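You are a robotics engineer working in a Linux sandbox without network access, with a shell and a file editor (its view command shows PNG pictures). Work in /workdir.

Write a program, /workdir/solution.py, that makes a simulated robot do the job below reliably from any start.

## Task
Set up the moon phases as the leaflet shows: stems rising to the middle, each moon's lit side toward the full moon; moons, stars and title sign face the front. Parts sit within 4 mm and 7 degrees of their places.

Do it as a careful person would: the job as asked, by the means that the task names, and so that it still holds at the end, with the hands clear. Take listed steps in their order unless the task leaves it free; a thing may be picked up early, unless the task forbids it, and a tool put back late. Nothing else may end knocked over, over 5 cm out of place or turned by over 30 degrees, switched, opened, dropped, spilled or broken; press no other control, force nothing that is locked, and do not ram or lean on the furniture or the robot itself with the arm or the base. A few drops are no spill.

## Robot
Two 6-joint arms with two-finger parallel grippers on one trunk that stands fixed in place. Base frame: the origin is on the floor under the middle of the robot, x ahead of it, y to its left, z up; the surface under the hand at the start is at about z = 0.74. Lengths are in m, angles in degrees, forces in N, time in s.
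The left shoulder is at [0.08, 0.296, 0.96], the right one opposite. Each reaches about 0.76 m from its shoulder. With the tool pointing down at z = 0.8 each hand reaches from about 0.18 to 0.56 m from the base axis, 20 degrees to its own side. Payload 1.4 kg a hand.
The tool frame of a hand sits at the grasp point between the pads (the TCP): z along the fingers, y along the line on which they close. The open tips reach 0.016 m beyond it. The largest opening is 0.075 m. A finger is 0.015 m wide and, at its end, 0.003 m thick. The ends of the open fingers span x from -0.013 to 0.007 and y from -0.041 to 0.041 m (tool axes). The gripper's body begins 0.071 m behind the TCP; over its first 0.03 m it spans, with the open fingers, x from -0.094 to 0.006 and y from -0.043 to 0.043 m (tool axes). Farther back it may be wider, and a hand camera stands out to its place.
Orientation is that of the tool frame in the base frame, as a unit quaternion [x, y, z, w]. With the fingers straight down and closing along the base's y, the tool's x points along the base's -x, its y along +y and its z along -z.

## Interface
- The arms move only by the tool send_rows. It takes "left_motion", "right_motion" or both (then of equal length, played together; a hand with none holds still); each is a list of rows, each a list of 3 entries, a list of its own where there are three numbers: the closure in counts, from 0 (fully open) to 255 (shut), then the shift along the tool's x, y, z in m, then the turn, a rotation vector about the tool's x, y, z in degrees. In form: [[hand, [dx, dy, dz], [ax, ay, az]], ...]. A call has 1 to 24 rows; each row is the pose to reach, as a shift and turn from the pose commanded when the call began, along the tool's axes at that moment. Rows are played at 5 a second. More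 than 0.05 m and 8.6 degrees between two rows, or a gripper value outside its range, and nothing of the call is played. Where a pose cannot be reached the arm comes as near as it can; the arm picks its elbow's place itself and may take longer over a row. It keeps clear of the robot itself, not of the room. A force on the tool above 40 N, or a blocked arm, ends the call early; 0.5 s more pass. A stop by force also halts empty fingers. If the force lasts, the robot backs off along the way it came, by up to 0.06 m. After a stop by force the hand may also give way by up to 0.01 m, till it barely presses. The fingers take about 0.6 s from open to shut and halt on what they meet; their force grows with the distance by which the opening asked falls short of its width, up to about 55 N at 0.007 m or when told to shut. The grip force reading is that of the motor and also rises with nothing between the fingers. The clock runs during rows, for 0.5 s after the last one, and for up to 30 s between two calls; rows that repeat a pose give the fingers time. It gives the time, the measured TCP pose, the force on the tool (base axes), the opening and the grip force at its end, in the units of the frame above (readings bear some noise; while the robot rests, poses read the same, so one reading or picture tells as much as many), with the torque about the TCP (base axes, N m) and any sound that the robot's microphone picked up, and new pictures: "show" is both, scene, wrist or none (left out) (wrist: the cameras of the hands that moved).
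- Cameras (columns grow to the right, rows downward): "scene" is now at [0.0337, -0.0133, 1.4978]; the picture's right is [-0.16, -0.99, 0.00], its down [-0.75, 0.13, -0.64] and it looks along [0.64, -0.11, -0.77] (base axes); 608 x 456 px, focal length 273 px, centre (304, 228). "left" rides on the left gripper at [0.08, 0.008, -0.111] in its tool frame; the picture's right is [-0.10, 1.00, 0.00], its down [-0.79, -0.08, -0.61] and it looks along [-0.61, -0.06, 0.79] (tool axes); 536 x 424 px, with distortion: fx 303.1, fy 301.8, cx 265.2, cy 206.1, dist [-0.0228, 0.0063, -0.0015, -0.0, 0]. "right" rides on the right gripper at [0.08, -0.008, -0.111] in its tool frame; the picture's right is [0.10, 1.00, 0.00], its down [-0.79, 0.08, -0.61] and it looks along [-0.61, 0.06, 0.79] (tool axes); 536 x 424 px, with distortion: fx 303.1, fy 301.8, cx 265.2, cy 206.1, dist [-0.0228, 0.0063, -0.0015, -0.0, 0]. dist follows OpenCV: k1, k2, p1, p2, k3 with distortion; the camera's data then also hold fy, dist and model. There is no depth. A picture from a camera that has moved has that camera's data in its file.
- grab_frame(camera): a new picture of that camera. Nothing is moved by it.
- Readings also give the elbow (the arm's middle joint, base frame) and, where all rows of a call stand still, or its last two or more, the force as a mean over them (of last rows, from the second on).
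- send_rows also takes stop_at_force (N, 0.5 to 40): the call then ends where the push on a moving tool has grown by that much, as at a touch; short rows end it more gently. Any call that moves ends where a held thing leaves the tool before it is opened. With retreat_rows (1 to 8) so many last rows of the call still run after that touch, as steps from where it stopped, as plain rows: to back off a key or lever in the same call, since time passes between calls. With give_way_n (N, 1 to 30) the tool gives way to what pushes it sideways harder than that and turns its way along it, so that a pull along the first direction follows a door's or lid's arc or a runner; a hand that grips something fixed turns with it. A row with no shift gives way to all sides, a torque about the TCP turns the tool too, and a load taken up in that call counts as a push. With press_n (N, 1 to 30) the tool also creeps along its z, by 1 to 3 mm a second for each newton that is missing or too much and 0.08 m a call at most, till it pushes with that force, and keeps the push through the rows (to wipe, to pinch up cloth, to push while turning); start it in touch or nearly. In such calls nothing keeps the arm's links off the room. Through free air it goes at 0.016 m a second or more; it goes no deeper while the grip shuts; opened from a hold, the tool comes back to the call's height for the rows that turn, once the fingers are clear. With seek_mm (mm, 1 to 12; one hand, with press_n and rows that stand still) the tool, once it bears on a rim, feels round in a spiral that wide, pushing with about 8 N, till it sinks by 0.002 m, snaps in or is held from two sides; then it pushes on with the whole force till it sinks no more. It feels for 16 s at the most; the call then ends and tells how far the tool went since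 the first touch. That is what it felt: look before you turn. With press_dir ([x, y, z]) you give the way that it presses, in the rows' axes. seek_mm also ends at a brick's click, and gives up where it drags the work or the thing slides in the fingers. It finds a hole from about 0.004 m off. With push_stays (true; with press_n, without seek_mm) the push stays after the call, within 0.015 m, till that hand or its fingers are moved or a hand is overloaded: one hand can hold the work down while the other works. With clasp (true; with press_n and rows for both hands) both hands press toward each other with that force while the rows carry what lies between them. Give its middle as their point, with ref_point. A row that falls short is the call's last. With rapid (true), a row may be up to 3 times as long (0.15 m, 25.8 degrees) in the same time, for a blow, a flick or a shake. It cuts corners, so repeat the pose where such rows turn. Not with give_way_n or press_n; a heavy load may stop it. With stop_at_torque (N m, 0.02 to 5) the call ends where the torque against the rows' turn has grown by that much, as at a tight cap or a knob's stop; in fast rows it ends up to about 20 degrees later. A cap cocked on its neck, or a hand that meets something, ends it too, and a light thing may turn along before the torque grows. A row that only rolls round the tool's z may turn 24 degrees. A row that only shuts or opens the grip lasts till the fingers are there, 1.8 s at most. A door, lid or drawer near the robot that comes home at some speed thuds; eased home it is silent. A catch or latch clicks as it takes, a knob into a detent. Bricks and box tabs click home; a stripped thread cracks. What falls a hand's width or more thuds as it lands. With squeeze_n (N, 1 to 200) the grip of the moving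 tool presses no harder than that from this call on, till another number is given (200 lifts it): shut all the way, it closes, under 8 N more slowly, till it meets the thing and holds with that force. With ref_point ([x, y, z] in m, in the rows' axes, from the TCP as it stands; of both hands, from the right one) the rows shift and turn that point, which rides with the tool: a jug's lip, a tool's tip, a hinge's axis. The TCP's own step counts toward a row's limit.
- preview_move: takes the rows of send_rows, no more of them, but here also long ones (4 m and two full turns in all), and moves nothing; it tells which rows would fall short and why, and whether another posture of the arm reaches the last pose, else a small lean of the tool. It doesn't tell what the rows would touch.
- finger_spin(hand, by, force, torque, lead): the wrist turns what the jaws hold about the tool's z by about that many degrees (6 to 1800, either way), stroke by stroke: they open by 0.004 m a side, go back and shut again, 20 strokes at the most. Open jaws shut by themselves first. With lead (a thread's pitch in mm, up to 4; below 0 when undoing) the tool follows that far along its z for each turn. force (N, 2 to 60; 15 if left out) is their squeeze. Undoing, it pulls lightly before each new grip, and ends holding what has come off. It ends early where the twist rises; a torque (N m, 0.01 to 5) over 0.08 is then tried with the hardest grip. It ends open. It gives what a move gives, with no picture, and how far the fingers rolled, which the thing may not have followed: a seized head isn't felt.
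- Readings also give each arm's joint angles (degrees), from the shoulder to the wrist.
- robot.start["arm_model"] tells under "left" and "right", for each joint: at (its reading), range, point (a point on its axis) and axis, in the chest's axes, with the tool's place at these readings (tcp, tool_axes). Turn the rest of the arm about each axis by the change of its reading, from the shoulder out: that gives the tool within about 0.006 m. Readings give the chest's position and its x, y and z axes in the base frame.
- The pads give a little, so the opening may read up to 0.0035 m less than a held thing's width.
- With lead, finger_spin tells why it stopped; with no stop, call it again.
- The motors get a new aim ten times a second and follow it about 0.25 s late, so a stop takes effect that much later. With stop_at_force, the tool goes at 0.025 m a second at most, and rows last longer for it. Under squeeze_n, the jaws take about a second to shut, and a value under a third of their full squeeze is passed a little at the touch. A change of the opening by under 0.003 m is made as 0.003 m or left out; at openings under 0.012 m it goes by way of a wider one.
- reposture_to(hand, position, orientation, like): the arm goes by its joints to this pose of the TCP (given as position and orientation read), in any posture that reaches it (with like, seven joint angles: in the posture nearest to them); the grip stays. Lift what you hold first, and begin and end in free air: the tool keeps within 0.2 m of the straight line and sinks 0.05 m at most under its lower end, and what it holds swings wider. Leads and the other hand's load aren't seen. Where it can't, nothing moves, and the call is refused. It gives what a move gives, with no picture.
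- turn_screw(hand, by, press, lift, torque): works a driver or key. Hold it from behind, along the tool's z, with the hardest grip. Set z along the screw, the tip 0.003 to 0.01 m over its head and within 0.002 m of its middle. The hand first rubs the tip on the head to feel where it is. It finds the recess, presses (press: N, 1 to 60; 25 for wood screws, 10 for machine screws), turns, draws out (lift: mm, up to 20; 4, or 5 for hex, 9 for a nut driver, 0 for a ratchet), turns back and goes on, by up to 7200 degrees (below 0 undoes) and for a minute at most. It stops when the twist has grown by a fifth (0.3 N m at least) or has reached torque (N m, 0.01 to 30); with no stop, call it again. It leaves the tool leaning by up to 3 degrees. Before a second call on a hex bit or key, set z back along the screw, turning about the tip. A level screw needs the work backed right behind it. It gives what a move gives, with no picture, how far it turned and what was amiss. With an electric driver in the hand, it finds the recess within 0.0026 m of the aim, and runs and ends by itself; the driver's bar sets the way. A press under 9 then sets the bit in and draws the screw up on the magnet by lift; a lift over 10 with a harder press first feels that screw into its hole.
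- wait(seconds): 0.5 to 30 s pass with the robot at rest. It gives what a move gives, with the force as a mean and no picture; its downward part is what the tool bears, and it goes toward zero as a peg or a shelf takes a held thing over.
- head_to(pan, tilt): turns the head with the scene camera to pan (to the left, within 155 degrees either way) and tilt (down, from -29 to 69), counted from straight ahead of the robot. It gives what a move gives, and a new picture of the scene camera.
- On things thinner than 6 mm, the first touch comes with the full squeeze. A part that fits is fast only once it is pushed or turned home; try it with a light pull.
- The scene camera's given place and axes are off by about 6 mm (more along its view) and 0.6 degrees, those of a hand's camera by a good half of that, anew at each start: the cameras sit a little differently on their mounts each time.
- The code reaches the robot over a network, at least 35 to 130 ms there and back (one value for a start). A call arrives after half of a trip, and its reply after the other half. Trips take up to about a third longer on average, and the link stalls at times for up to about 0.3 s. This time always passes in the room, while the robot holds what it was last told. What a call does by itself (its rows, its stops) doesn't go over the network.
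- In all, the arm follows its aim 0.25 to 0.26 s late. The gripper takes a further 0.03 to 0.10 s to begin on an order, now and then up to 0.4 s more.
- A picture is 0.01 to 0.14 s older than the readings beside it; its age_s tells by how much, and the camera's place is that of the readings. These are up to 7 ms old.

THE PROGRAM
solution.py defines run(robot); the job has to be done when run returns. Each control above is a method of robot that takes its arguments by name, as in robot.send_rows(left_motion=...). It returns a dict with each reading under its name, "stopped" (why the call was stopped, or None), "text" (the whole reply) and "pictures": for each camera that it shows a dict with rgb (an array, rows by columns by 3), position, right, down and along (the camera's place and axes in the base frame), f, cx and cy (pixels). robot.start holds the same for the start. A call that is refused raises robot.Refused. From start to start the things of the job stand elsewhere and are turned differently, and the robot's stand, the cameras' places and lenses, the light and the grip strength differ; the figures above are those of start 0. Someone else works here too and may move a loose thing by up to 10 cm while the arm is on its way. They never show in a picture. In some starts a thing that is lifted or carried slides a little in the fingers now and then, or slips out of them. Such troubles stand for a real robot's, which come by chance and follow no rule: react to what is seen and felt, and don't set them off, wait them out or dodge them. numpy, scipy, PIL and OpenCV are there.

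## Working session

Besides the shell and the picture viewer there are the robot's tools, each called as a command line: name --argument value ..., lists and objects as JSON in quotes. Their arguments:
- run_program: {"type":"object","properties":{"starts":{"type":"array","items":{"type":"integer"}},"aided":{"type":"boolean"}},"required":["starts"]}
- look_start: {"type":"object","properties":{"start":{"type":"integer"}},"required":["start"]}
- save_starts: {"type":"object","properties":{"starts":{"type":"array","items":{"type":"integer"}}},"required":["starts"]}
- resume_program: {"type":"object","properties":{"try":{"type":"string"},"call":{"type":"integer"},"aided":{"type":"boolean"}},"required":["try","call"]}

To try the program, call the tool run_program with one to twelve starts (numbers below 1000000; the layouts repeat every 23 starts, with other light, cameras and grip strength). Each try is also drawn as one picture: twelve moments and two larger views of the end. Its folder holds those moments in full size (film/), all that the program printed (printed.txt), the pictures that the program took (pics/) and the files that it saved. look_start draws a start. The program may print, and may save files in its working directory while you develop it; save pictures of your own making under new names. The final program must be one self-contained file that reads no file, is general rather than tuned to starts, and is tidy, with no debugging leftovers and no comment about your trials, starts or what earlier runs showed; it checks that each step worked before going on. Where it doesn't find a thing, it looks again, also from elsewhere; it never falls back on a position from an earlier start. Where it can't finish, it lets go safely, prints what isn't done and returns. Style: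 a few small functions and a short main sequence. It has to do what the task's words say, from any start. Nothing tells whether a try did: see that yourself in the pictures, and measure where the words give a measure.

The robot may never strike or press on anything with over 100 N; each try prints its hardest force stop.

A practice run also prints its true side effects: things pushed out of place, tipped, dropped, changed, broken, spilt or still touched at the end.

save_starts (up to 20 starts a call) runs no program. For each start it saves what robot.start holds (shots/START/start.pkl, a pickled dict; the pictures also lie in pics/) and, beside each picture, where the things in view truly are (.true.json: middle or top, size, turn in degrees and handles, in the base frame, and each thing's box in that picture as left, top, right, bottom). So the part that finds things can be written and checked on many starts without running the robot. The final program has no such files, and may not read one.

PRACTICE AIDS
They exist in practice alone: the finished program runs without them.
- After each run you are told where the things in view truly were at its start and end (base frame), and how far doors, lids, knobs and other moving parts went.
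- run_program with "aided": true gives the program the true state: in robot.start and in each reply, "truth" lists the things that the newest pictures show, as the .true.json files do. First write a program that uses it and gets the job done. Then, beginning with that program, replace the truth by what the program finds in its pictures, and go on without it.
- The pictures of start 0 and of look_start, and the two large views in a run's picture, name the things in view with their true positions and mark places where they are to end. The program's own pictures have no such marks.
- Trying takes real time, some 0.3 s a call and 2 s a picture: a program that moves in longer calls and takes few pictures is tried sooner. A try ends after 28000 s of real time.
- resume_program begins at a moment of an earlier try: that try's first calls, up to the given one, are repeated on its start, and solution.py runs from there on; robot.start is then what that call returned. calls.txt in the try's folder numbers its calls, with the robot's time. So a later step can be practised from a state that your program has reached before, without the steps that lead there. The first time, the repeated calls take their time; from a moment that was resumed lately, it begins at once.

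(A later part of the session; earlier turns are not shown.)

```bash
cd /workdir; cat src/e_arm.py src/f_plan.py src/f_route.py
```

```text
# ---------------------------------------------------------------- one arm

class Arm:
    """An arm whose readings are corrected by what its camera sees.

    error holds six joint offsets and a shift that lead from the read pose to the true one.
    lag is how far the joints trail their aim.
    """

    def __init__(self, robot, kit, name):
        self.robot, self.kit, self.name, self.side = robot, kit, name, 1 if name == "left" else -1
        self.note(robot.start)
        self.aim, self.gap, self.lag, self.error = self.read, OPEN, np.zeros(6), np.zeros(9)
        self.doubt = np.diag(np.r_[1, 1.5, 1.5, 2, 2, 2.5, 0.012, 0.012, 0.004] ** 2)
        self.mount = inv(self.read) @ Shot(robot.start["pictures"][name]).camera

    def note(self, reply):
        self.read = pose(Rotation.from_quat(reply[self.name + "_orientation"]), reply[self.name + "_position"])
        self.opening = reply[self.name + "_finger_gap"]

    def corrected(self, error):
        return shift(*error[6:]) @ tool_pose(self.side, joints(self.side, self.read) + error[:6])

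    @property
    def pose(self):
        return self.corrected(self.error)

    @property
    def held(self):
        return next((part for part in self.kit.parts if part.on is self), None)

    def obstacles(self):
        hull = np.vstack(finger_corners(self.other.opening) + [BODY_POINTS])
        return np.vstack([self.kit.cloud(self.held), put(self.other.pose, hull)])

    def room(self, T, gap, cloud, load=None):
        """Clearance of the hand at T, and of its arm from the other one, even if that draws back."""
        others = [(self.other.side, self.other.pose @ shift(z=-back)) for back in (0, 0.05)]
        return min(clearance(T, gap, cloud, load), min(arm_gap((self.side, T), other) for other in others) - 0.015)

    def learn(self, true_pose):
        """Kalman step that makes the corrected pose agree with the one that the camera gave."""
        self.doubt += np.diag(np.r_[[0.2] * 6, [0.002] * 3] ** 2)
        for _ in range(2):
            now = self.pose
            J = np.stack([between(now, self.corrected(self.error + step)) for step in np.eye(9) * 1e-4], 1) / 1e-4
            gain = self.doubt @ J.T @ inv(J @ self.doubt @ J.T + np.eye(6) * 1e-10)
            self.error = self.error + gain @ between(now, true_pose)
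        self.doubt -= gain @ J @ self.doubt

    def joints_for(self, T):
        return joints(self.side, shift(*-self.error[6:]) @ T) - self.error[:6] - self.lag

    def play(self, aims, gap=None, **options):
        """Sends a list of aims as rows. A stop or a pose out of reach is a setback."""
        self.gap = self.gap if gap is None else min(gap, OPEN)
        counts = int(round(255 * (1 - self.gap / OPEN)))
        for first in range(0, len(aims), 20):
            steps = [between(self.aim, T) for T in aims[first:first + 20]]
            rows = [[counts, step[:3].tolist(), np.degrees(step[3:]).tolist()] for step in steps]
            reply = self.robot.send_rows(**{self.name + "_motion": rows}, **options)
            self.note(reply)
            self.aim = aims[first + len(rows) - 1]
            if reply["stopped"] or "out of reach" in reply["text"]:
                self.aim, self.lag = self.read, np.zeros(6)
                raise Setback(f"the {self.name} arm was stopped: {reply['stopped'] or 'out of reach'}")

    def ramp(self, q, step=0.035, twist=7):
        """Aims on the joints' straight way to each of the joint vectors q in turn."""
        aims, last = [], joints(self.side, self.aim)
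        for goal in q:
            probes = [tool_pose(self.side, last + (goal - last) * k / 8) for k in range(9)]
            moves = np.array([between(a, b) for a, b in zip(probes, probes[1:])])
            count = 1 + int(8 * max(norm(moves[:, :3], axis=1).max() / step,
                                    np.degrees(norm(moves[:, 3:], axis=1).max()) / twist))
            aims += [tool_pose(self.side, last + (goal - last) * (k + 1) / count) for k in range(count)]
            last = goal
        return aims

    def glide(self, *path, step=0.012, gap=None):
        """Short moves through the given poses."""
        aims = self.ramp([self.joints_for(T) for T in path], step, 5)
        self.play(aims + aims[-1:], gap)

    def rest_here(self):
        """Takes the present lag as given, so that the next move starts from where the hand truly is."""
        self.lag = joints(self.side, self.read) - joints(self.side, self.aim)

    def relax(self):
        """Aims at where the hand is, so that it pushes no more."""
        self.lag = np.zeros(6)
        self.play(self.ramp([joints(self.side, self.read)], 0.008, 3))

    def settle(self, goal, tip, tolerance=0.0006):
        """Comes down onto a pose with every joint moving the same way each time, till the tip is there."""
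        for trust in (1, 0.6, 0.5, 0.4, 0.4, 0.4):
            q, lag = self.joints_for(goal), self.lag
            rise = self.joints_for(shift(z=0.008) @ goal) - q
            back = rise + np.r_[0.6, 0.5 * np.sign(rise[1:4]), 0.9, 0.9]
            self.play(self.ramp([q + back * share for share in (1, 1, 0.65, 0.35, 0.15, 0.05, 0, 0)]))
            self.rest_here()
            miss = put(self.pose, tip) - put(goal, tip)
            if norm(miss[:2]) < tolerance and abs(miss[2]) < 0.002:
                return
            self.lag = lag + trust * (self.lag - lag)

    def fingers(self, gap):
        self.play([self.aim] * 3, gap)

    def retreat(self):
        """Stops pushing and draws back: upward with a load, else along the opened fingers."""
        with suppress(Setback):
            self.relax()
            if self.held:
                self.glide(shift(z=0.035) @ self.pose, step=0.006)
            else:
                self.fingers(max(self.gap, self.opening + SPARE))
                self.glide(self.pose @ shift(z=-0.035))

    def travel(self, goal, gap=None):
        """Goes a longer way, with the shoulder raised as far as it takes to keep clear of everything."""
        self.lag, held = np.zeros(6), self.held
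        cloud, load = self.obstacles(), held and put(held.local, held.points[::3])
        start, end = joints(self.side, self.pose), joints(self.side, goal)
        width = max(self.opening, gap or 0)

        def raised(q, degrees):
            return np.clip(q + np.array([0, -1, 0, 0.7, 0, 0]) * degrees, np.maximum(JOINT_LOW + 4, [-99, -35, 0, -99, -99, -199]), JOINT_HIGH - 4)

        def room(way):
            legs = [a + (b - a) * k for a, b in zip(way, way[1:]) for k in span(0, 1, 3 / (abs(b - a).max() + 3))]
            poses = [tool_pose(self.side, q) for q in legs]
            needed = [min(0.03, 0.004 + 0.25 * min(norm(T[:3, 3] - E[:3, 3]) for E in (self.pose, goal))) for T in poses]
            return min(self.room(T, width, cloud, load) - need for T, need in zip(poses, needed))
        lifts = sorted(itertools.product((0, 8, 16, 28, 42), repeat=2), key=sum)
        best, detours = (-1, None), np.random.default_rng(0).normal(0, 9, (2 * len(lifts), 2, 6))
        for (up, down), (out, back) in zip(lifts * 3, [(0, 0)] * len(lifts) + list(detours)):
            way = [start, raised(start + out, up), raised(end + back, down), end]
            best = max(best, (room(way), way), key=lambda b: b[0])
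            if best[0] >= -0.008 * np.any(out):
                break
        if best[0] < -0.002: print("   tight way", self.name, round(best[0], 3), self.why(best[1], width, cloud, load))
        aims = self.ramp([self.joints_for(tool_pose(self.side, q)) for q in best[1][1:]])
        self.play(aims + aims[-1:], gap)

    def park(self):
        """Raises the hand out of the head camera's view and out of the other arm's way."""
        rest = np.array([22 * self.side, -15, 95, 80, 0, 0])
        if abs(joints(self.side, self.pose) - rest).max() > 6:
            self.travel(tool_pose(self.side, rest))

    def look(self):
        """A new picture, placed by the corrected pose."""
        reply = self.robot.grab_frame(camera=self.name)
        shot = Shot(reply["pictures"][self.name])
        shot.camera = self.pose @ self.mount
        return shot

    def view_of(self, part, frame, low=0.0):
        """Edge model, about a frame that rides with the part, of what hands and neighbours leave in view of it."""
        to_part, to_frame = inv(frame) @ part.pose, inv(frame)
        solids = [(to_frame @ p.pose, faces) for p in self.kit.parts if p.known for faces in p.cores]
        for arm in (self, self.other):
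            sides = [arm.pose @ np.diag([1, sign, 1, 1]) @ shift(y=arm.opening / 2) for sign in (1, -1)]
            solids += [(to_frame @ T, faces) for T in sides for faces in FINGER_FACES] + [(to_frame @ arm.pose, BODY_FACES[0])]
        return lambda eye: unhidden(moved(to_part, part.edges(put(inv(to_part), eye), low)), eye, solids)

    def find_fingers(self):
        """Corrects the camera's mount by the outline of the open fingers; tells whether it found them."""
        ends = [(ends + [0, self.opening / 2, 0]) * [1, sign, 1] for ends in FINGER_OUTLINE for sign in (1, -1)]
        outline = np.vstack([line(*pair, min(0.003, norm(pair[1] - pair[0]) / 4)) for pair in ends])
        seen, quality = search(self.look(), lambda eye: outline, self.pose, [0.005] * 3 + [0.35] * 3, 20,
                               zooms=span(0.91, 1.09, 0.03))
        if quality > 0.75:
            self.mount = inv(seen) @ self.pose @ self.mount
        return quality > 0.75

    def past_hands(self, shot):
        """A picture without what the hands and their loads cover."""
        for arm in (self, self.other):
            load = [put(arm.held.local, solid) for solid in arm.held.solids] if arm.held else []
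            shot = shot.without(arm.pose, finger_corners(arm.opening) + BODY[:1] + load)
        return shot

    def locate(self, board, wide=False):
        """Takes a picture, fits a board in it and corrects the arm's pose, and the picture's, by it."""
        shot, model = self.look(), self.kit.model(board)
        view = self.past_hands(shot)
        spread = [0.01, 0.01, 0.01, 2, 2, 3]
        middle = shift(*put(inv(board.pose), self.pose[:3, 3]))

        def about_hand(eye):
            return moved(inv(middle), model(put(middle, eye)))
        guess = board.pose @ middle
        seen, quality = fit([view], about_hand, guess, spread)
        if wide or quality < 0.7:
            seen, quality = search(view, about_hand, guess, spread, 70 if wide else 30, (-4, -2, 0, 2, 4), (0.95, 1, 1.05))
        self.quality = quality
        if quality < 0.45:
            raise Setback(f"the {board.name} is not where it was")
        self.learn(guess @ inv(seen) @ self.pose)
        shot.camera = self.pose @ self.mount
        return shot


# ---------------------------------------------------------------- choosing grips


def comfort(arm, poses, gap, cloud, load=None):
    """1 or more where the poses are easy to reach and have room, 0 or less where they cannot be had."""
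    score = min(ease(arm.side, np.array(poses)).min() / 10, 1.3)
    for T in poses:
        if score > 0:
            score = min(score, (clearance(T, gap, cloud, load) + 0.002) / 0.011)
    return score


def blindness(arm, T, spot, cloud):
    """A penalty for a spot that the hand's camera would not see well."""
    camera = T @ arm.mount
    ray = put(inv(camera), spot)
    P = put(inv(camera), cloud)
    share = P @ ray / (ray @ ray)
    ahead = (share > 0) & (share < 1 - 0.02 / norm(ray))
    free = norm(P - share[:, None] * ray, axis=1)[ahead].min(initial=1)
    return max(0, np.degrees(np.arctan2(-ray[1], ray[2])) - 27) / 6 + max(0, 0.012 - free) / 0.012


def near(cloud, T, radius=0.3):
    return cloud[norm(cloud - T[:3, 3], axis=1) < radius]


def way_in(T):
    return [T @ shift(z=-back) for back in (0, 0.02, 0.045)]


def pick_options(arm, part, grip, width, cloud):
    """The best comfort with which a part can be lifted in this grip, and the part's turn for it."""
    options = []
    for yaw in range(0, 360, 10) if part.period == 0 else [0]:
        T = part.pose @ turn("z", yaw) @ grip
        score = comfort(arm, way_in(T) + [shift(z=0.03) @ T], width + SPARE, cloud)
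        if score > 0:
            score *= 1 - 0.5 * min(blindness(arm, T, put(T, [0, 0, 0.02]), cloud), 1)
        options.append((score - 0.002 * abs(joints(arm.side, T)[4:]).sum(), yaw))
    return max(options)


def place_options(arm, part, grip, width, cloud):
    """The best merit with which a part can be set in, and by how much it is then turned from its place."""
    options, place = [], arm.kit.stand.pose @ part.place
    for yaw in [0] if part.lean else range(-180, 180, 10):
        T = place @ turn("z", yaw) @ turn("x", part.lean) @ grip
        over = shift(z=part.depth + 0.015) @ T
        score = comfort(arm, way_in(T) + [over], width + SPARE, cloud)
        if score > 0:
            left = abs(wrap(yaw, part.period)) if part.period else 0
            hidden = blindness(arm, shift(z=part.depth + 0.004) @ T, put(place, [0, 0, part.depth - 0.004]), cloud)
            score -= min(hidden, 1) + 0.25 * (left > 0) + left / 400 + 0.002 * abs(joints(arm.side, T)[4:]).sum()
        else:
            score = -3 + min(ease(arm.side, np.array([T, over])).min() / 10, clearance(T, width + SPARE, cloud) / 0.005, 0)
        options.append((score, yaw))
    return max(options)


def plan_transfer(arms, part):
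    """The arm, grip, width and turn that take a part to its place most comfortably."""
    kit, best = arms[0].kit, (-3, None)
    cloud = kit.cloud(part)
    here, there = near(cloud, part.pose), near(kit.cloud(part, part.stem), kit.stand.pose @ part.place)
    for arm, (grip, width) in itertools.product(arms, part.grips):
        picking, pick_yaw = pick_options(arm, part, grip, width, here)
        if picking > 0:
            placing = place_options(arm, part, grip, width, there)[0]
            merit = min(picking, placing) + 0.3 * (picking + placing) - lean_of(grip @ turn("y", 180)) / 150 - grip[2, 3] * 2
            if merit > best[0]:
                best = merit, (arm, grip, width, pick_yaw)
    if best[1] is None:
        raise Setback(f"no grip takes the {part.name} to its place")
    arms[0].merit = best[0]
    return best[1]


def plan_twist(arms, part, angle):
    """The arm, grip and swing that turn a part in its seat by the angle, or as far toward it as can be."""
    cloud, best = near(arms[0].kit.cloud(part, part.stem), part.pose), (-9, None)
    for arm, (grip, width) in itertools.product(arms, part.grips):
        start = min(comfort(arm, way_in(part.pose @ grip), width + SPARE, cloud), 1)
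        hidden = min(blindness(arm, part.pose @ grip, put(part.pose, [0, 0, part.middle]), cloud), 1)
        for total in (angle, angle - part.period * np.sign(angle)):
            score = start
            for swing in span(0, total, 10)[1:]:
                if score > 0:
                    score = min(score, comfort(arm, way_in(part.pose @ turn("z", swing) @ grip), width + SPARE, cloud))
                left = abs(wrap(angle - swing, part.period))
                merit = (score - 0.4 * (left > 1) - left / 90 - abs(swing) / 900 - 0.3 * hidden
                         - lean_of(grip @ turn("y", 180)) / 150 - 5 * width)
                if score > 0 and left < 0.9 * abs(angle) and merit > best[0]:
                    best = merit, (arm, grip, width, swing)
    if best[1] is None:
        raise Setback(f"no grip turns the {part.name} to the front")
    arms[0].merit = best[0]
    return best[1]


# ---------------------------------------------------------------- a good place for the stand

def excess(value, limit, scale):
    return (np.maximum(value - limit, 0) / scale) ** 2


def stand_costs(kit, states):
    """For poses of the stand (x, y, yaw): the toll for passing through, and how awkward it is to work there."""
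    yaws = np.radians(states[:, 2:])
    spine = states[:, None, :2] + span(-0.195, 0.195, 0.015)[:, None] * np.c_[np.cos(yaws), np.sin(yaws)][:, None]
    free, low = np.ones((600, 600), np.uint8), np.array([-0.3, -0.75])
    for thing in kit.boards[1:] + [kit.leaflet] * kit.leaflet.known:
        points = put(thing.pose, thing.points)
        cells = (points[points[:, 2] < TABLE + 0.05, :2] - low) / CELL
        cv2.fillConvexPoly(free, cv2.convexHull(cells[:, ::-1].round().astype(np.int32)), 0)
    rows, columns = ((spine - low) / CELL).round().astype(int).transpose(2, 0, 1)
    room = cv2.distanceTransform(free, cv2.DIST_L2, 5)[rows, columns].min(1) * CELL - 0.032
    left, right = (norm(spine - [0.06, y], axis=2) for y in (0.3, -0.3))
    middle, nearest = np.minimum(left, right)[:, 13], spine[..., 0].min(1)
    toll = (1 + excess(-room, -0.035, 0.008) + 300 * (room < 0) + excess(middle, 0.49, 0.02)
            + excess(-states[:, 0], -0.3, 0.02) + excess(-nearest, -0.2, 0.01) + excess(abs(spine[..., 1]).max(1), 0.35, 0.01))
    own_end = np.maximum(left.min(1), right.min(1))
    awkward = (excess(right.max(1), 0.57, 0.04) + excess(left[:, 3:-3].max(1), 0.58, 0.04) + excess(own_end, 0.43, 0.03)
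               + excess(-nearest, -0.36, 0.03) + excess(abs(wrap(states[:, 2] + 85)), 5, 12) + excess(-room, -0.06, 0.025))
    return toll, awkward


def stand_route(kit):
    """The way on which the stand gets to where it faces the robot and both arms reach its holes.

    Gives the poses on the way and how much is gained by going there.
    """
    now, steps = np.r_[kit.stand.pose[:2, 3], yaw_of(kit.stand.pose)], np.array([0.015, 0.015, 5])
    axes = [np.arange(low + (value - low) % step, high, step)
            for value, step, low, high in zip(now, steps, (0.18, -0.33, -180), (0.69, 0.33, 180))]
    states, index = lattice(*axes), np.arange(np.prod([len(a) for a in axes])).reshape([len(a) for a in axes])
    toll, awkward = stand_costs(kit, states)
    moves = [move for move in itertools.product((-1, 0, 1), repeat=3) if move > (0, 0, 0)]
    sources, targets = np.tile(index.ravel(), len(moves)), np.concatenate([np.roll(index, m, (0, 1, 2)).ravel() for m in moves])
    change = states[targets] - states[sources]
    lengths = norm(np.c_[change[:, :2], wrap(change[:, 2]) / 400], axis=1) * (toll[sources] + toll[targets]) / 2
    graph = coo_matrix((np.where(norm(change[:, :2], axis=1) < 0.03, lengths, 99), (sources, targets)))
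    first = norm((states - now) / steps, axis=1).argmin()
    distance, previous = dijkstra(graph, False, first, True)
    route = [(distance + awkward).argmin()]
    while route[-1] != first:
        route.append(previous[route[-1]])
    return [upright(x, y, TABLE, yaw) for x, y, yaw in states[route[::-1]]], awkward[first] - awkward[route[0]]


STAND_GRIPS = [shift(x, 0, 0.007) @ turn("x", lean) @ hand(yaw, tilt) @ shift(z=-0.016)
               for x, lean, yaw, tilt in itertools.product((0, -0.03, 0.03), (0, -10, 10), (0, 180), (0, 10, 20, 30))]


def plan_slide(arms, route):
    """The arm and grip that take the stand farthest along its route, and how many poses that is."""
    cloud, best = near(arms[0].kit.cloud(arms[0].kit.stand), route[0], 0.6), (0, None)
    for arm, grip in itertools.product(arms, STAND_GRIPS):
        easy = ease(arm.side, np.array(route) @ grip)
        if min(ease(arm.side, np.array(way_in(route[0] @ grip)))) > 2:
            count = np.argmin(np.r_[easy > np.minimum(3 + np.arange(len(route)), 8), False])
            count = next((k for k in range(count) if clearance(shift(z=0.01) @ route[k] @ grip, OPEN, cloud) < 0.008), count)
            merit = count * (1 - 4 * abs(grip[0, 3]) - abs(grip[2, 1]) - lean_of(grip @ turn("y", 180)) / 300)
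            if merit > best[0]:
                best = merit, (arm, grip, count)
    if best[1] is None:
        raise Setback("no grip moves the stand")
    return best[1]
```

```bash
cd /workdir; cat src/g_steps.py
```

```text
# ---------------------------------------------------------------- taking and setting parts

def measure_standing(arm, part, views, play=None):
    """Refines the pose of a part that stands on a board, unless it is hidden."""
    board = part.on
    model = arm.view_of(part, part.pose, max(0.0, board.size[2] - part.local[2, 3] + 0.002))
    if sum(len(model(view.eye(part.pose))) for view in views) >= 14:
        seen, quality = fit(views, model, part.pose, play or part.play, (5, 3, 2, 2))
        if quality < 0.4:
            raise Setback(f"the {part.name} is not where it was")
        part.local = inv(board.pose) @ seen


def look_at(arm, thing):
    view = arm.locate(thing.on or thing)
    if thing.on:
        measure_standing(arm, thing, [view])


def measure_held(arm, views, low=0.0):
    """Refines the poses of a hand and of its load, which can only have slid or turned between the pads.

    views are the pictures of this hand and of the other. Tells whether the other sees the load as believed.
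    """
    part, stand, (own, side) = arm.held, arm.kit.stand, views
    pads = arm.pose @ shift(z=0.006)
    to_part, to_stand, model = inv(pads) @ part.pose, inv(pads) @ stand.pose, arm.view_of(part, pads, low)
    terms = [(side, model, lambda x: pads @ nudge(x[:6]) @ nudge(x[6:])),
             (own, model, lambda x: pads @ nudge(x[6:])),
             (arm.past_hands(own), arm.kit.model(stand), lambda x: pads @ inv(nudge(x[:6])) @ to_stand)]
    spread = [0.006, 0.006, 0.006, 1.5, 1.5, 1.5, 0.0015, 0.0007, 0.0015, 1, 2, 1]
    x, tally = adjust(terms, spread, np.zeros(12))
    if share(tally[0]) < 0.65 and not low:
        steps = [between(pads, T) for T in sweep(side, model, pads, 32, span(-12, 12, 4))[:2]]
        starts = [np.r_[d[:3], np.zeros(7), d[4], 0] for d in steps]
        starts += [np.r_[np.zeros(6), -drop * pads[2, :3] * [1, 0, 1], 0, 0, 0] for drop in span(0.003, 0.015, 0.002)]
        other = max([adjust(terms, spread, start, start, (4, 3, 2, 2)) for start in starts], key=lambda a: share(a[1]).sum())
        if share(other[1]).sum() > share(tally).sum() + 0.15:
            x, tally = other
    arm.log(f"hand {share(tally).round(2)} {tally[0, 1]}", x[:6])
    arm.log("held", x[6:])
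    arm.learn(pads @ nudge(x[:6]) @ shift(z=-0.006))
    own.camera, part.local = arm.pose @ arm.mount, shift(z=0.006) @ nudge(x[6:]) @ to_part
    return tally[0, 0] > 0.4 * tally[0, 1] - 3


def both_views(arm):
    return [each.locate(arm.kit.stand) for each in (arm, arm.other)]


def viewpoint(arm, spot, heading, tilt, distance=0.28):
    """A comfortable pose, near to a heading and tilt, from which the hand's camera sees a spot."""
    cloud, options = near(arm.obstacles(), shift(*spot), 0.6), []
    for yaw, lean in itertools.product(range(-80, 81, 10), range(-10, 51, 10)):
        R = hand(heading + yaw, lean)
        for extra, aside in itertools.product((0, 0.04, 0.08, 0.12), (-0.3, 0, 0.3)):
            T = shift(*spot - put(R @ arm.mount, (distance + extra) * np.array([aside, -0.22, 0.975]))) @ R
            off = wrap(np.degrees(np.arctan2(*(spot - (T @ arm.mount)[:3, 3])[1::-1])) - heading)
            options.append((-(off / 60) ** 2 / 2 - abs(lean - tilt) / 200 - 2 * extra - abs(aside) / 2, T))
    easy, best = ease(arm.side, np.array([T for _, T in options])), (-9, None)
    for score, T in sorted([(s + min(e / 12, 1), T) for (s, T), e in zip(options, easy) if e > 4], key=lambda o: -o[0]):
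        if score > best[0]:
            score -= 4 * max(0, 1 - arm.room(T, OPEN, cloud) / 0.03) + blindness(arm, T, spot, cloud)
            best = max(best, (score, T), key=lambda b: b[0])
    if best[1] is None:
        raise Setback(f"the {arm.name} hand finds no place to look from")
    return best[1]


def bearing(arm, spot):
    return np.degrees(np.arctan2(spot[1] - 0.3 * arm.side, spot[0] - 0.06))


def watch(arm, spot, aside=0):
    """Brings this hand's camera to see a spot at about a right angle to the other hand's view."""
    sight = spot - (arm.other.pose @ arm.other.mount)[:3, 3]
    across = np.degrees(np.arctan2(sight[1], sight[0])) + 90
    own = bearing(arm, spot)
    arm.travel(viewpoint(arm, spot, own + 0.8 * wrap(across - own, 180) + aside, 25, 0.22), OPEN)


def standoff(arm, T, gap):
    """The nearest pose behind T that has room for the errors of a long move."""
    cloud = arm.kit.cloud()
    poses = [T @ shift(z=-back) for back in span(0.04, 0.1, 0.01)]
    poses = [P for P in poses if ease(arm.side, P) > 0] or poses[:1]
    return max(poses, key=lambda P: min(clearance(P, gap, cloud), 0.018))


def grasp(arm, part, grip, width):
    """Brings the fingers round a standing part by sight, shuts them and checks that it is between them."""
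    cloud = arm.kit.cloud(part, part.stem)
    gap = width + SPARE * (2 if clearance(part.pose @ grip, width + 2 * SPARE, cloud) > 0.003 else 1.25)
    arm.other.park()
    arm.travel(standoff(arm, part.pose @ grip, gap), gap)
    look_at(arm, part)
    arm.glide(part.pose @ grip @ shift(z=-0.04), part.pose @ grip @ shift(z=-0.025))
    for _ in range(4):
        arm.rest_here()
        look_at(arm, part)
        miss = between(arm.pose, part.pose @ grip)
        arm.log("grasp", miss)
        if abs(miss[1]) < 0.001 and norm(miss[:3]) < 0.003:
            break
        if norm(miss[:3]) < 0.01:
            arm.settle(part.pose @ grip, [0, 0, 0], 0.001)
        else:
            arm.glide(part.pose @ grip)
    arm.fingers(0)
    print("   opening", arm.opening)
    if not width - 0.0065 < arm.opening < width + 0.004:
        arm.fingers(gap)
        raise Setback(f"the fingers missed the {part.name}")
    arm.rest_here()
    look_at(arm, part)
    offset = between(arm.pose, part.pose @ grip)
    arm.log("in hand", offset)
    part.on, part.local = arm, nudge(offset * [1, 0, 1, 0, 1, 0]) @ inv(grip)


def release(arm, part, width, watched=False):
    """Lets go of a part that sits in the stand, draws back and looks how it stands."""
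    stand = arm.kit.stand
    local = inv(stand.pose) @ part.pose
    part.on, part.local = stand, upright(*part.place[:3, 3], yaw_of(local))
    if part.lean:
        arm.relax()
    arm.fingers(width + SPARE)
    arm.glide(arm.pose @ shift(z=-0.025), standoff(arm, arm.pose, arm.gap))
    measure_standing(arm, part, both_views(arm) if watched else [arm.locate(stand)], [*part.play[:2], 0.002, *part.play[3:]])
    arm.log("stands", between(part.place, part.local))


def right_up(arm, part):
    """A moon that is heavier on its lit side sags that way, so it is levered a little to its dark side."""
    if part.stem and part.terminator >= 0:
        seat = upright(*put(arm.kit.stand.pose @ part.place, [0, 0, -0.004]), yaw_of(part.pose))
        for out, lean in ((0.0035, 6), (0.001, 3)):
            ways = [seat @ way @ inv(part.local) for way in (shift(-out) @ turn("y", -lean), shift(-out - 0.0015))]
            arm.glide(max(ways, key=lambda T: min(ease(arm.side, T), 3)), step=0.002)


def entrance(kit, part, yaw):
    """The pose of a part that is about to enter its hole, or to slip over its stem."""
    T = kit.stand.pose @ part.place @ upright(0, 0, part.depth, yaw) @ turn("x", part.lean)
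    if part.stem:
        T[:3, 3] = put(part.stem.pose, [0, 0, part.stem.length])
    return T


def align(arm, part, yaw, offset):
    """Brings the held part to a pose given from its entrance, by the sight of both hands."""
    for attempt in range(5):
        views = both_views(arm)
        measure_held(arm, views)
        if part.stem:
            measure_standing(arm, part.stem, views)
        goal = entrance(arm.kit, part, yaw) @ offset
        miss = between(goal, part.pose)
        arm.log("align", miss)
        if attempt and norm(miss[:2]) < 0.0009 and abs(miss[2]) < 0.0025 and norm(miss[3:]) < np.radians(1.5):
            return
        arm.settle(goal @ inv(part.local), part.local[:3, 3])


def sink(arm, part, mouth):
    """Lowers the held part in small steps, pushing only lightly; tells whether it went in."""
    lead = 0.0
    while True:
        sunk = mouth[2, 3] - part.pose[2, 3]
        arm.log(f"sink {lead:.4f}", between(mouth, part.pose))
        if sunk > part.depth - 0.002 or lead > (0.012 if sunk > 0.002 else 0.0065):
            return sunk > 0.6 * part.depth
        step = 0.004 if sunk > 0.002 else 0.0025
        drift = (mouth - part.pose)[:2, 3]
        arm.play([shift(*drift * k / 4, -step * k / 2) @ arm.aim for k in (1, 2)])
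        lead += step - (mouth[2, 3] - part.pose[2, 3] - sunk)


def plug_in(arm, part, yaw, attempt):
    """One try at getting a pin into its hole or a socket over its stem."""
    aside = shift(*0.001 * np.array([(0, 0), (0, 0), (0, 0), (1, 0), (-1, 0), (0, 1), (0, -1)][attempt]))
    align(arm, part, yaw, aside @ shift(z=0.003))
    mouth = entrance(arm.kit, part, yaw)
    if not sink(arm, part, mouth @ aside):
        return False
    seen = measure_held(arm, both_views(arm), 0 if part.stem else part.depth + 0.002)
    miss = between(mouth, part.pose)
    arm.log("seated", miss)
    return seen and norm(miss[:2]) < 0.005 and miss[2] < -0.5 * part.depth


def slot_in(arm, sign, yaw, attempt):
    """One try at the slot: the sign dips in with one corner, is drawn into the slot's corner and levelled."""
    def at(x, y, z, pitch):
        return turn("x", -sign.lean) @ shift(x / 1000, y / 1000, z / 1000) @ turn("y", pitch) @ turn("x", sign.lean)
    align(arm, sign, yaw, at(-3, 1.5, 6.5, 3))
    mouth, to_tool = entrance(arm.kit, sign, yaw), inv(sign.local)
    for stage in ((-3, 1.5, -4, 3), (-3, -10, -5, 3), (9, -8, -6, 3), (8, -6, -13, -1)):
        arm.glide(mouth @ at(*stage) @ to_tool, step=0.003)
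        arm.log("slot", between(mouth @ turn("x", -sign.lean), sign.pose))
    seen = measure_held(arm, both_views(arm), 0.005)
    ends = put(inv(arm.kit.stand.pose @ sign.place) @ sign.pose, [(-0.05, 0, 0), (0.05, 0, 0)])
    print("   ends", ends.ravel() * 1000)
    return seen and abs(ends[:, 1]).max() < 0.003 and ends[:, 2].max() < sign.depth - 0.002


def insert(arm, part, yaw):
    mouth = entrance(arm.kit, part, yaw)
    arm.travel(mouth @ shift(z=0.02) @ inv(part.local))
    arm.locate(arm.kit.stand)
    for attempt in range(7):
        if attempt % 2 == 0:
            watch(arm.other, put(mouth, [0, 0, 0.005]), (0, -35, 35, 0)[attempt // 2])
        if (slot_in if part.lean else plug_in)(arm, part, yaw, attempt):
            return
        arm.lag = np.zeros(6)
        arm.glide(shift(z=mouth[2, 3] + 0.015 - part.pose[2, 3]) @ arm.pose, step=0.006)
    raise Setback(f"the {part.name} does not go in")


def pick(arms, part):
    arm, grip, width, yaw = plan_transfer(arms, part)
    print(part.name, arm.name, width, "tilt", round(lean_of(grip @ turn("y", 180))), grip[:3, 3], yaw, arms[0].merit)
    part.local = part.local @ turn("z", yaw)
    grasp(arm, part, grip, width)
    arm.glide(shift(z=0.035) @ arm.pose, step=0.006)


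def place(arm, part):
    kit, width = arm.kit, arm.opening
    merit, yaw = place_options(arm, part, inv(part.local), width, near(kit.cloud(part, part.stem), kit.stand.pose @ part.place))
    print("   place", yaw, merit)
    insert(arm, part, yaw)
    right_up(arm, part)
    release(arm, part, width, watched=True)


def off_front(part):
    return wrap(yaw_of(part.place) - yaw_of(part.local), part.period) if part.period else 0


def turn_held(arm, part, swing, end):
    """Turns a gripped part in its seat by about the swing, till its yaw is the end."""
    stand = arm.kit.stand
    seat = put(stand.pose @ part.place, [0, 0, -0.003])
    for _ in range(3):
        now = yaw_of(part.pose)
        swing += wrap(end - now - swing, part.period)
        arm.log(f"swing {swing:.1f}", between(stand.pose @ part.place, part.pose))
        if abs(swing) < 1:
            return
        arm.glide(*[upright(*seat, now + a) @ inv(part.local) for a in span(0, swing, 8)[1:]])
        arm.lag[[0, 4, 5]] = (joints(arm.side, arm.read) - joints(arm.side, arm.aim))[[0, 4, 5]]
        arm.locate(stand)
        swing = 0


def twist(arms, part):
    """Turns a part in its seat, in as many strokes as it takes, till it faces the front."""
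    for _ in range(6):
        angle = off_front(part)
        if abs(angle) < 3.5:
            return
        arm, grip, width, swing = plan_twist(arms, part, angle)
        print(" twist", part.name, arm.name, width, "tilt", round(lean_of(grip @ turn("y", 180))), grip[:3, 3], angle, swing, arms[0].merit)
        end = yaw_of(part.pose) + swing
        grasp(arm, part, grip, width)
        try:
            turn_held(arm, part, swing, end)
            right_up(arm, part)
        finally:
            release(arm, part, width)
    raise Setback(f"the {part.name} does not turn to the front")


def slide(arm, grip, route):
    """Slides the stand along a route with part of its weight taken up, leading it by as much as it trails."""
    stand, lead = arm.kit.stand, np.zeros(3)

    def short_of(T):
        return np.r_[(T - stand.pose)[:2, 3], wrap(yaw_of(T) - yaw_of(stand.pose))]
    grasp(arm, stand, grip, stand.size[1])
    try:
        for T in route[:-1:2] + route[-1:] * 4:
            if T is route[-1] and (abs(short_of(T)) < [0.005, 0.005, 2]).all():
                break
            x, y, yaw = np.clip(lead + 0.5 * short_of(T), [-0.045, -0.045, -10], [0.045, 0.045, 10])
            arm.glide(shift(x, y, 0.031) @ T @ turn("z", yaw) @ inv(stand.local))
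            print("   slide", short_of(T) * [1000, 1000, 1], lead * [1000, 1000, 1])
            lead = np.clip(lead + 0.6 * short_of(T), [-0.035, -0.035, -8], [0.035, 0.035, 8])
            if (abs(short_of(T)) > [0.04, 0.04, 15]).any():
                raise Setback("the stand does not follow")
    finally:
        stand.on, stand.local = None, level(stand.pose)
        arm.relax()
        arm.fingers(OPEN)
        arm.glide(arm.pose @ shift(z=-0.05))


class Job:
    def __init__(self, robot):
        self.robot, self.kit, self.head_error = robot, Kit(), np.zeros(3)
        self.arms = [Arm(robot, self.kit, name) for name in ("left", "right")]
        self.arms[0].other, self.arms[1].other = self.arms[::-1]

    def survey(self):
        """Maps the table with the head camera, the arms out of the way."""
        for arm in self.arms:
            arm.park()
        for pan, tilt in ((0, 60), (15, 55), (-15, 55)):
            shot = Shot(self.robot.head_to(pan=pan, tilt=tilt)["pictures"]["scene"])
            shot.camera = shift(*self.head_error) @ shot.camera
            missing = map_table(self.kit, shot)
            if not missing:
                return shot
        raise Setback("cannot find the " + " and the ".join(board.name for board in missing))

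    def calibrate(self):
        """Lets each hand find its fingers and its rack, and shifts the map to where the hands see it."""
        for arm, rack in zip(self.arms, (self.kit.moon_rack, self.kit.stem_rack)):
            spot = put(rack.pose, [0, 0, 0.02])
            arm.travel(viewpoint(arm, spot, bearing(arm, spot), 5), OPEN)
            print(arm.find_fingers())
            arm.locate(rack, wide=True)
        self.head_error = -np.mean([arm.error[6:] for arm in self.arms], 0) * [1, 1, 0]
        for thing in self.kit.boards + [self.kit.leaflet]:
            if thing.local is not None:
                thing.local = shift(*self.head_error) @ thing.local
        for arm in self.arms:
            arm.error[6:] += self.head_error

    def bring_stand(self):
        for _ in range(6):
            route, gain = stand_route(self.kit)
            print("route", len(route), gain, route[0][:2, 3], yaw_of(route[0]), route[-1][:2, 3], yaw_of(route[-1]))
            if gain < 1.5 or len(route) < 3:
                return
            arm, grip, count = plan_slide(self.arms, route)
            slide(arm, grip, route[:count])
            self.survey()

    def find_moons(self):
        arm, rack, views = self.arms[0], self.kit.moon_rack, []
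        spot = put(rack.pose, [0, 0, 0.035])
        for heading, tilt in ((-45, 20), (0, 30), (45, 20)):
            arm.travel(viewpoint(arm, spot, bearing(arm, spot) + heading, tilt), OPEN)
            views.append(arm.past_hands(arm.locate(rack)))
        name_moons(self.kit, self.kit.moons, views)

    def set_part(self, part):
        if part.on in self.kit.boards[1:]:
            pick(self.arms, part)
        if part.on in self.arms:
            place(part.on, part)
        twist(self.arms, part)

    def inspect(self):
        """Looks at the stand with both hands and measures every part on it."""
        stand = self.kit.stand
        for arm in self.arms:
            arm.park()
        for arm in self.arms:
            spot = put(stand.pose, [-0.08 * arm.side, 0, 0.07])
            arm.travel(viewpoint(arm, spot, bearing(arm, spot), 5, 0.25), OPEN)
        views = both_views(self.arms[0])
        for part in self.kit.parts:
            if part.on is stand:
                measure_standing(self.arms[0], part, views, [*part.play[:2], 0.002, *part.play[3:]])
                self.arms[0].log("final " + part.name, between(part.place, part.local))

    def recover(self):
        for arm in self.arms:
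            arm.retreat()
            if arm.held and arm.opening < 0.001:
                raise Lost(f"the {arm.held.name} is lost")
        self.survey()

    def persist(self, step, *args):
        for attempt in range(3):
            try:
                return step(*args)
            except Setback as setback:
                print("SETBACK", setback)
                self.recover()
        raise Lost("giving up")


class Lost(Exception):
    pass
```

```bash
cd /workdir; cat dev/lib.py dev/hooks.py dev/sol_whole.py dev/dry.py dev/dryall.sh dev/rp.py dev/dv.py dev/ed.py dev/t16.py
```

```text
import glob,sys,pickle
sys.path.insert(0,'/workdir/dev')
for f in sorted(glob.glob('/workdir/src/*.py')): exec(compile(open(f).read(),f,'exec'))
from mont import mont
np.set_printoptions(suppress=True,precision=2,linewidth=160)
def canvas(s,z=1,g=0.7):
    im=cv2.cvtColor((255*(s.rgb/255.)**g).astype(np.uint8),cv2.COLOR_RGB2BGR); im[s.free==0]=im[s.free==0]*0.7
    return cv2.resize(im,None,fx=z,fy=z,interpolation=cv2.INTER_CUBIC)
def draw(im,s,T,E,z=1,col=(0,255,0)):
    for u in s.pixels(T,E[:,:3]):
        if abs(u).max()<2000: cv2.circle(im,tuple(((u+0.5)*z*16-8).astype(int)),9,col,-1,cv2.LINE_AA,4)
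    return im
import os,time,copy
os.makedirs('dbg',exist_ok=True)
G=dict(n=0,im=None,shot=None,job=None)
def _log(self,tag,v):
    v=np.array(v); print(f'  [{G["n"]}]',self.name[0],tag,np.round(np.r_[v[:3]*1000,np.degrees(v[3:])],1))
Arm.log=_log
def _gs(self): return {k:v for k,v in self.__dict__.items() if k!='robot'}
Arm.__getstate__=_gs; Job.__getstate__=_gs
def dump(name):
    import types
    mod=types.ModuleType('moonlib'); sys.modules['moonlib']=mod
    for c in (Arm,Job,Kit,Board,Thing,Stem,Star,Moon,Sign,Shot): c.__module__='moonlib'; setattr(mod,c.__name__,c)
    if name: pickle.dump(G['job'],open(f'dbg/{name}.pkl','wb'))
_picture=Arm.look
def picture(self):
    s=_picture(self); G['n']+=1; G['job'].last=(self.name,G['calls'],{k:v for k,v in s.__dict__.items() if k not in('rgb','free')}); dump(f'{G["n"]:03d}')
    while len(G['ims'])>2: _write(G['ims'].pop(0))
    G['ims'].append(dict(n=G['n'],rgb=s.rgb,im=canvas(s,2)[:640].copy(),txt=[f'{G["n"]}{self.name[0]} call {G["calls"]}'],last=None)); return s
Arm.look=picture
COL=[(0,255,0),(0,0,255),(255,0,255),(255,255,0),(0,255,255)]
def _write(e):
    _commit(e); im=cv2.rotate(e['im'],cv2.ROTATE_180)
    for k,t in enumerate(e['txt']): cv2.putText(im,t,(3+(k>0)*170+70*k,22),0,0.7,COL[(k-1)%5],2)
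    cv2.imwrite(f'dbg/{e["n"]:03d}.jpg',im,[1,88])
def _commit(e):
    if e['last']:
        key,s,T,E,q=e['last']; draw(e['im'],s,T,E,2,COL[(len(e['txt'])-1)%5]); e['txt'].append('%.2f'%q); e['last']=None
def flush():
    while G['ims']: _write(G['ims'].pop(0))
G['ims']=[]
_fit=fit
def fit(views,model,T,spread,*a,**k):
    r=_fit(views,model,T,spread,*a,**k)
    for s in views:
        for e in G['ims']:
            if e['rgb'] is s.rgb:
                if e['last'] and e['last'][0] is not model: _commit(e)
                if e['last'] is None or r[1]>e['last'][4]:
                    E=model(s.eye(r[0])); ok=sample(s.free,s.pixels(r[0],E[:,:3])[:,None])[:,0]>0
                    e['last']=(model,copy.copy(s),r[0],E[ok],r[1])
    return r
_locate=Arm.locate
def locate(self,board,*a,**k):
    p=self.pose
    try: return _locate(self,board,*a,**k)
    finally:
        d=between(p,self.pose); print(f'  [{G["n"]}]',self.name[0],board.name,'q %.2f'%self.quality,np.round(np.r_[(self.pose-p)[:3,3]*1000,np.degrees(d[3:])],1))
Arm.locate=locate
class Spy:
    def __init__(s,r): s.r=r; s.start=r.start; s.Refused=r.Refused; G['calls']=0; G['truth']={}
    def __getattr__(s,n):
        def f(**k):
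            o=getattr(s.r,n)(**k); G['calls']+=1; G['o']=o
            if n=='send_rows':
                t=[l for l in o['text'].split('\n') if not l.startswith(('clock','left_','right_','chest','head pan')) and 'joints allow' not in l]
                if t: print('TEXT',G['calls'],' | '.join(t)[:400])
            return o
        return f
def restore(path,robot=None):
    dump(None); job=pickle.load(open(path,'rb')); old=job.kit; kit=job.kit=Kit()
    job.robot=robot
    A,B=old.boards+old.parts,kit.boards+kit.parts
    for a,b in zip(A,B): b.local=a.local; b.on=B[A.index(a.on)] if a.on in A else a.on
    kit.leaflet.__dict__.update(old.leaflet.__dict__)
    for a in job.arms: a.robot=robot; a.kit=kit
    job.arms[0].other,job.arms[1].other=job.arms[::-1]
    G['job']=job; return job
import builtins
SUM=[]; LOG=open('dbg/log.txt','w')
def print(*a,**k):
    builtins.print(*a,**k,file=LOG,flush=True)
    t=' '.join(map(str,a))
    if t.startswith(('SETBACK','LOST','CHECK')): SUM.append(f'[{G["n"]}/{G["calls"]}] '+t[:110])
def check(job):
    seen=[]
    for a in job.arms: seen+=job.robot.grab_frame(camera=a.name).get('truth',[])
    if not seen: return
    a=job.arms[1]; job.arms[0].park(); spot=put(job.kit.stand.pose,[0.1,-0.02,0.02])
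    a.travel(viewpoint(a,spot,yaw_of(job.kit.stand.pose)+90,0,0.19),OPEN); seen+=job.robot.grab_frame(camera=a.name).get('truth',[])
    st=[t for t in seen if t['name']=='slate stand'][0]; S=upright(*st['centre'][:2],TABLE,st['yaw']); out=[]
    for p in job.kit.parts:
        mid={Stem:lambda:p.length/2,Moon:lambda:0.0295,Star:lambda:0.028,Sign:lambda:0.014}[type(p)]()
        key={Stem:'stem',Moon:p.name,Star:'star',Sign:'sign'}[type(p)]; want=put(S@p.place,[0,0,mid])
        c=[t for t in seen if key in t['name'] and 'rack' not in t['name']]
        if not c: out.append(p.name+' unseen'); continue
        t=min(c,key=lambda t:norm(t['centre']-want)); d=norm(t['centre']-want)*1000
        y=wrap(t['yaw']-st['yaw'],360 if p is job.kit.sign else 180) if p.period else 0
        if d>2.5 or abs(y)>3 or t['tilt']>2: out.append(f'{p.name} {d:.1f}mm yaw {y:.0f} tilt {t["tilt"]}')
    print('CHECK',out or 'all fine')
def finish():
    flush(); dump('end'); builtins.print('\n'.join(SUM[-8:]))
def whole(job,parts=None):
    kit=job.kit
    try:
        if parts is None:
            job.survey(); job.calibrate(); job.persist(job.find_moons); job.survey(); job.persist(job.bring_stand); dump(f'c{G["calls"]}'); parts=kit.parts
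        for p in parts:
            if p.stem and p.stem.on is not kit.stand or not p.known: continue
            try: job.persist(job.set_part,p)
            except Lost as e:
                print('LOST',e); dump(f'lost{G["calls"]}')
                if p.on in job.arms and p.on.opening>0.001: raise
                if p.on is not kit.stand: p.on=p.local=None
            dump(f'c{G["calls"]}')
        job.persist(job.inspect); check(job)
        for a in job.arms: a.park()
    except (Setback,Lost) as e: print('LOST',e)
    finally: finish()
def _why(self,way,width,cloud,load):
    legs=[(i+k,a+(b-a)*k) for i,(a,b) in enumerate(zip(way,way[1:])) for k in span(0,1,0.1)]
    c,t,T=min(((clearance(tool_pose(self.side,q),width,cloud,load),t,tool_pose(self.side,q)) for t,q in legs),key=lambda x:x[0])
    names={'fix':np.vstack(FIXTURES),'hand':put(self.other.pose,np.vstack(finger_corners(self.other.opening)+[BODY_POINTS]))}
    names.update({p.name:put(p.pose,p.points) for p in self.kit.boards+self.kit.parts+[self.kit.leaflet] if p.known and p is not self.held})
    return 'clear %.3f at %.1f arms %.3f'%(c,t,min(arm_gap((self.side,tool_pose(self.side,q)),(self.other.side,self.other.pose)) for t,q in legs))+' '+min(names,key=lambda n:clearance(T,width,names[n],load))+' in '+sys._getframe(2).f_code.co_name
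Arm.why=_why
exec(open('/workdir/dev/lib.py').read()); exec(open('/workdir/dev/hooks.py').read())
def run(robot):
    G['job']=Job(Spy(robot)); whole(G['job'])
exec(open('/workdir/dev/lib.py').read()); exec(open('/workdir/dev/hooks.py').read())
import types,json,time
OUT=[]
def print(*a,**k):
    t=' '.join(map(str,a))
    if VERB or t.startswith(('SETBACK','LOST','!')) or t.startswith('   tight') and min(float(t.split()[5]),float(t.split()[9])-0.015)<0.008 and a[2]<-0.006: OUT.append(t[:160])
VERB=os.environ.get('V')
Arm.log=lambda *a:None
def play(self,aims,gap=None,**o):
    self.gap=self.gap if gap is None else min(gap,OPEN)
    self.opening=self.gap if self.gap>0 else G['width']
    for T in aims:
        if norm(between(T,tool_pose(self.side,joints(self.side,T))))>1e-3 or ease(self.side,T)<-1 and joints(self.side,T)[2]>29 or joints(self.side,T)[2]<20: raise Setback(f'{self.name} out of reach {joints(self.side,T).round()} '+'<'.join(sys._getframe(i).f_code.co_name for i in range(1,5)))
        self.aim=self.read=T
    G['rows']+=len(aims)
Arm.play=play; Arm.locate=lambda *a,**k:None
measure_standing=lambda *a,**k:None; measure_held=lambda *a,**k:True
_grasp=grasp
def grasp(arm,part,grip,width,*a,**k):
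    G['width']=width; G['grasps']+=1; G['part']=part.name; return _grasp(arm,part,grip,width,*a,**k)
def slot_in(arm,sign,yaw,attempt):
    arm.glide(arm.kit.stand.pose@sign.place@turn('x',sign.lean)@inv(sign.local)); return True
_watch=watch
def watch(arm,spot,*a):
    _watch(arm,spot,*a); cam=[(x.pose@x.mount)[:3,3]-spot for x in (arm,arm.other)]
    ang=abs(wrap(np.degrees(np.arctan2(cam[0][1],cam[0][0])-np.arctan2(cam[1][1],cam[1][0])))); ob=arm.obstacles()
    b,c=blindness(arm,arm.pose,spot,ob),arm.room(arm.pose,OPEN,ob)
    print('!' if not 30<ang<150 or b>0.5 or c<0.015 else ' ','watch',G['part'],arm.name,'angle %.0f dist %.2f blind %.1f clear %.3f ease %.0f'%(ang,norm(cam[0]),b,c,ease(arm.side,arm.pose)))
_pt,_pw=plan_transfer,plan_twist
def plan_transfer(arms,part):
    r=_pt(arms,part)
    arm,g,w,y=r; k=arm.kit; c=near(k.cloud(part,part.stem),k.stand.pose@part.place); m,y2=place_options(arm,part,g,w,c)
    A,B=part.pose@turn('z',y)@g,k.stand.pose@part.place@turn('z',y2)@turn('x',part.lean)@g; cl=[min(clearance(T,w+SPARE,cc) for T in way_in(P))*1000 for P,cc in ((A,k.cloud(part)),(B,c))]; es=[ease(arm.side,P) for P in (A,B)]
    print('!' if min(es)<5 or min(cl)<2 else ' ','transfer',part.name,part.place[0,3],arm.name[0],w,'tilt %.0f'%lean_of(g@turn('y',180)),'merit %.2f'%arms[0].merit,'ease',np.round(es),'clear',np.round(cl),'blind %.1f'%blindness(arm,shift(z=part.depth+0.004)@B,put(k.stand.pose@part.place,[0,0,part.depth-0.004]),c),'yaw',y2)
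    return r
def plan_twist(arms,part,angle):
    r=_pw(arms,part,angle)
    if arms[0].merit<-0.5: print('! twist',part.name,part.place[0,3],'%.2f'%arms[0].merit)
    return r
def fake(st):
    o=pickle.load(open(f'/workdir/shots/{st}/start.pkl','rb')); j=Job(types.SimpleNamespace(start=o)); k=j.kit; G['job']=j
    map_table(k,Shot(o['pictures']['scene']))
    f=sorted(glob.glob(f'/workdir/runs/0[12]*_start{st}/dbg/001.pkl'))
    if f and st!=10:
        for g in f[::-1]:
            try: old=restore(g).kit
            except Exception: continue
            if all(p.on is not old.stand for p in old.parts):
                for a,b in zip(old.boards[1:]+[old.leaflet],k.boards[1:]+[k.leaflet]): b.local=a.local; b.points=a.points
                break
    T=json.load(open(f'/workdir/shots/{st}/pics/000_scene.true.json')); T=T if isinstance(T,list) else T['things']
    s=[t for t in T if t['name']=='slate stand'][0]; k.stand.local=upright(*s['centre'][:2],TABLE,s['yaw'])
    ms=[t for t in T if 'moon' in t['name'] and 'rack' not in t['name']]
    for m in k.moons:
        c=[t for t in ms if t['name']==m.name]
        if c: ms.remove(c[0]); m.on,m.local=k.moon_rack,inv(k.moon_rack.pose)@upright(*c[0]['centre'][:2],TABLE+0.014,c[0]['yaw'])
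    G['job']=j; j.survey=lambda:[a.park() for a in j.arms]
    return j
if __name__=='__main__':
  for st in map(int,sys.argv[1:]):
    t0=time.time(); OUT.clear(); G.update(rows=0,grasps=0); j=fake(st); k=j.kit
    j.survey(); route,gain=stand_route(k)
    if gain>1.5: k.stand.local=route[-1]
    for p in k.stems+[k.moons[int(i)] for i in os.environ.get('O','0123456')]+k.stars+[k.sign]:
        if not p.known: continue
        try: j.set_part(p)
        except Setback as e:
            print('SETBACK',p.name,p.place[0,3],e); p.on,p.local=k.stand,p.place
    builtins.print(f'== {st} stand {k.stand.pose[:2,3]} {yaw_of(k.stand.pose):.0f} gain {gain:.1f} grasps {G["grasps"]} rows {G["rows"]} t {time.time()-t0:.0f}',*OUT,sep='\n',flush=True)
cd /workdir; export OMP_NUM_THREADS=1 OPENBLAS_NUM_THREADS=1
a=(); b=(); i=0; for s in "$@"; do if (( i++ % 2 )); then b+=($s); else a+=($s); fi; done
python dev/dry.py ${a[@]} > /tmp/d1.txt 2>&1 & python dev/dry.py ${b[@]} > /tmp/d2.txt 2>&1; wait; cat /tmp/d1.txt /tmp/d2.txt
exec(open('/workdir/dev/lib.py').read()); exec(open('/workdir/dev/hooks.py').read())
print=builtins.print
def shot_of(run,job,n):
    name,calls,d=job.last; s=object.__new__(Shot); s.__dict__.update(d)
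    rgb=cv2.cvtColor(cv2.imread(files(run)[n-1]),cv2.COLOR_BGR2RGB)
    s.rgb=cv2.GaussianBlur(rgb.astype(np.float32),(0,0),0.7); s.free=np.pad(np.ones(np.array(rgb.shape[:2])-6,np.uint8),3); return s
def files(run):
    num=lambda f:int(os.path.basename(f).split('_')[0])
    return sorted([f for f in glob.glob(f'/workdir/runs/{run}/pics/*t.png') if num(f)>0],key=num)
def load(run,n): return restore(f'/workdir/runs/{run}/dbg/{n:03d}.pkl')
def pair(run,n):
    """state and both located views for a both_views whose second picture is n"""
    j0=load(run,n-1); s0=shot_of(run,j0,n-1); j=load(run,n); s1=shot_of(run,j,n)
    obs=[a for a in j.arms if a.name==j.last[0]][0]; arm=obs.other
    s0.camera=arm.pose@arm.mount; obs.look=lambda: s1; obs.locate(j.kit.stand)
    return j,arm,[s0,s1]
def crop(s,T,E,z=6,r=45,cols=((0,0,255),)):
    c=s.pixels(T[0],E[0][:,:3]).mean(0).round().astype(int); im=canvas(s,z,0.7)
    for t,e,col in zip(T,E,cols): draw(im,s,t,e,z,col)
    im=np.pad(im,((r*z,r*z),(r*z,r*z),(0,0))); c=np.clip(c,0,[535,423])
    return cv2.rotate(im[c[1]*z:(c[1]+2*r)*z,c[0]*z:(c[0]+2*r)*z],cv2.ROTATE_180)
import cv2,sys,glob
sys.path.insert(0,'/workdir/dev')
from mont import mont
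d=sorted(glob.glob(f'/workdir/runs/{int(sys.argv[1]):03d}_*' if '_' not in sys.argv[1] else f'/workdir/runs/*{sys.argv[1]}'))[0]; cols=int(sys.argv[2]); sc=float(sys.argv[3])
cv2.imwrite('/workdir/v/a.png',mont([cv2.imread(f'{d}/dbg/{int(n):03d}.jpg') for n in sys.argv[4:]],cols,sc))
def sub(f,a,b):
    f='/workdir/src/'+f; s=open(f).read(); assert a in s,(f,a); open(f,'w').write(s.replace(a,b))
def cut(f,a,b,new):
    f='/workdir/src/'+f; s=open(f).read(); i=s.index(a); j=s.index(b,i) if b else len(s); open(f,'w').write(s[:i]+new+s[j:])
exec(open('/workdir/dev/rp.py').read())
import re,time,io,contextlib
for run in sys.argv[1:]:
  L=open(f'/workdir/runs/{run}/dbg/log.txt').read().split('\n'); base=None
  for i,l in enumerate(L):
    if 'in hand' in l: base=None
    m=re.match(r'\s+\[(\d+)\] . held',l)
    if not m: continue
    n=int(m[1]); seated='seated' in L[i+1] or 'ends' in L[i+1]
    with contextlib.redirect_stdout(io.StringIO()): j,arm,views=pair(run,n)
    p=arm.held
    if base is not None: p.local=base
    out=[]; arm.log=lambda t,v: out.append(f'{t} {np.round(np.r_[v[:3]*1000,np.degrees(v[3:])],1)}'); t0=time.time()
    ok=measure_held(arm,views,0 if not seated or p.stem else p.depth+0.002 if not p.lean else 0.007); base=p.local
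    print(run[4:],n,p.name[:8],'S' if seated else ' ',ok,*out,'%.1f'%(time.time()-t0),flush=True)
```

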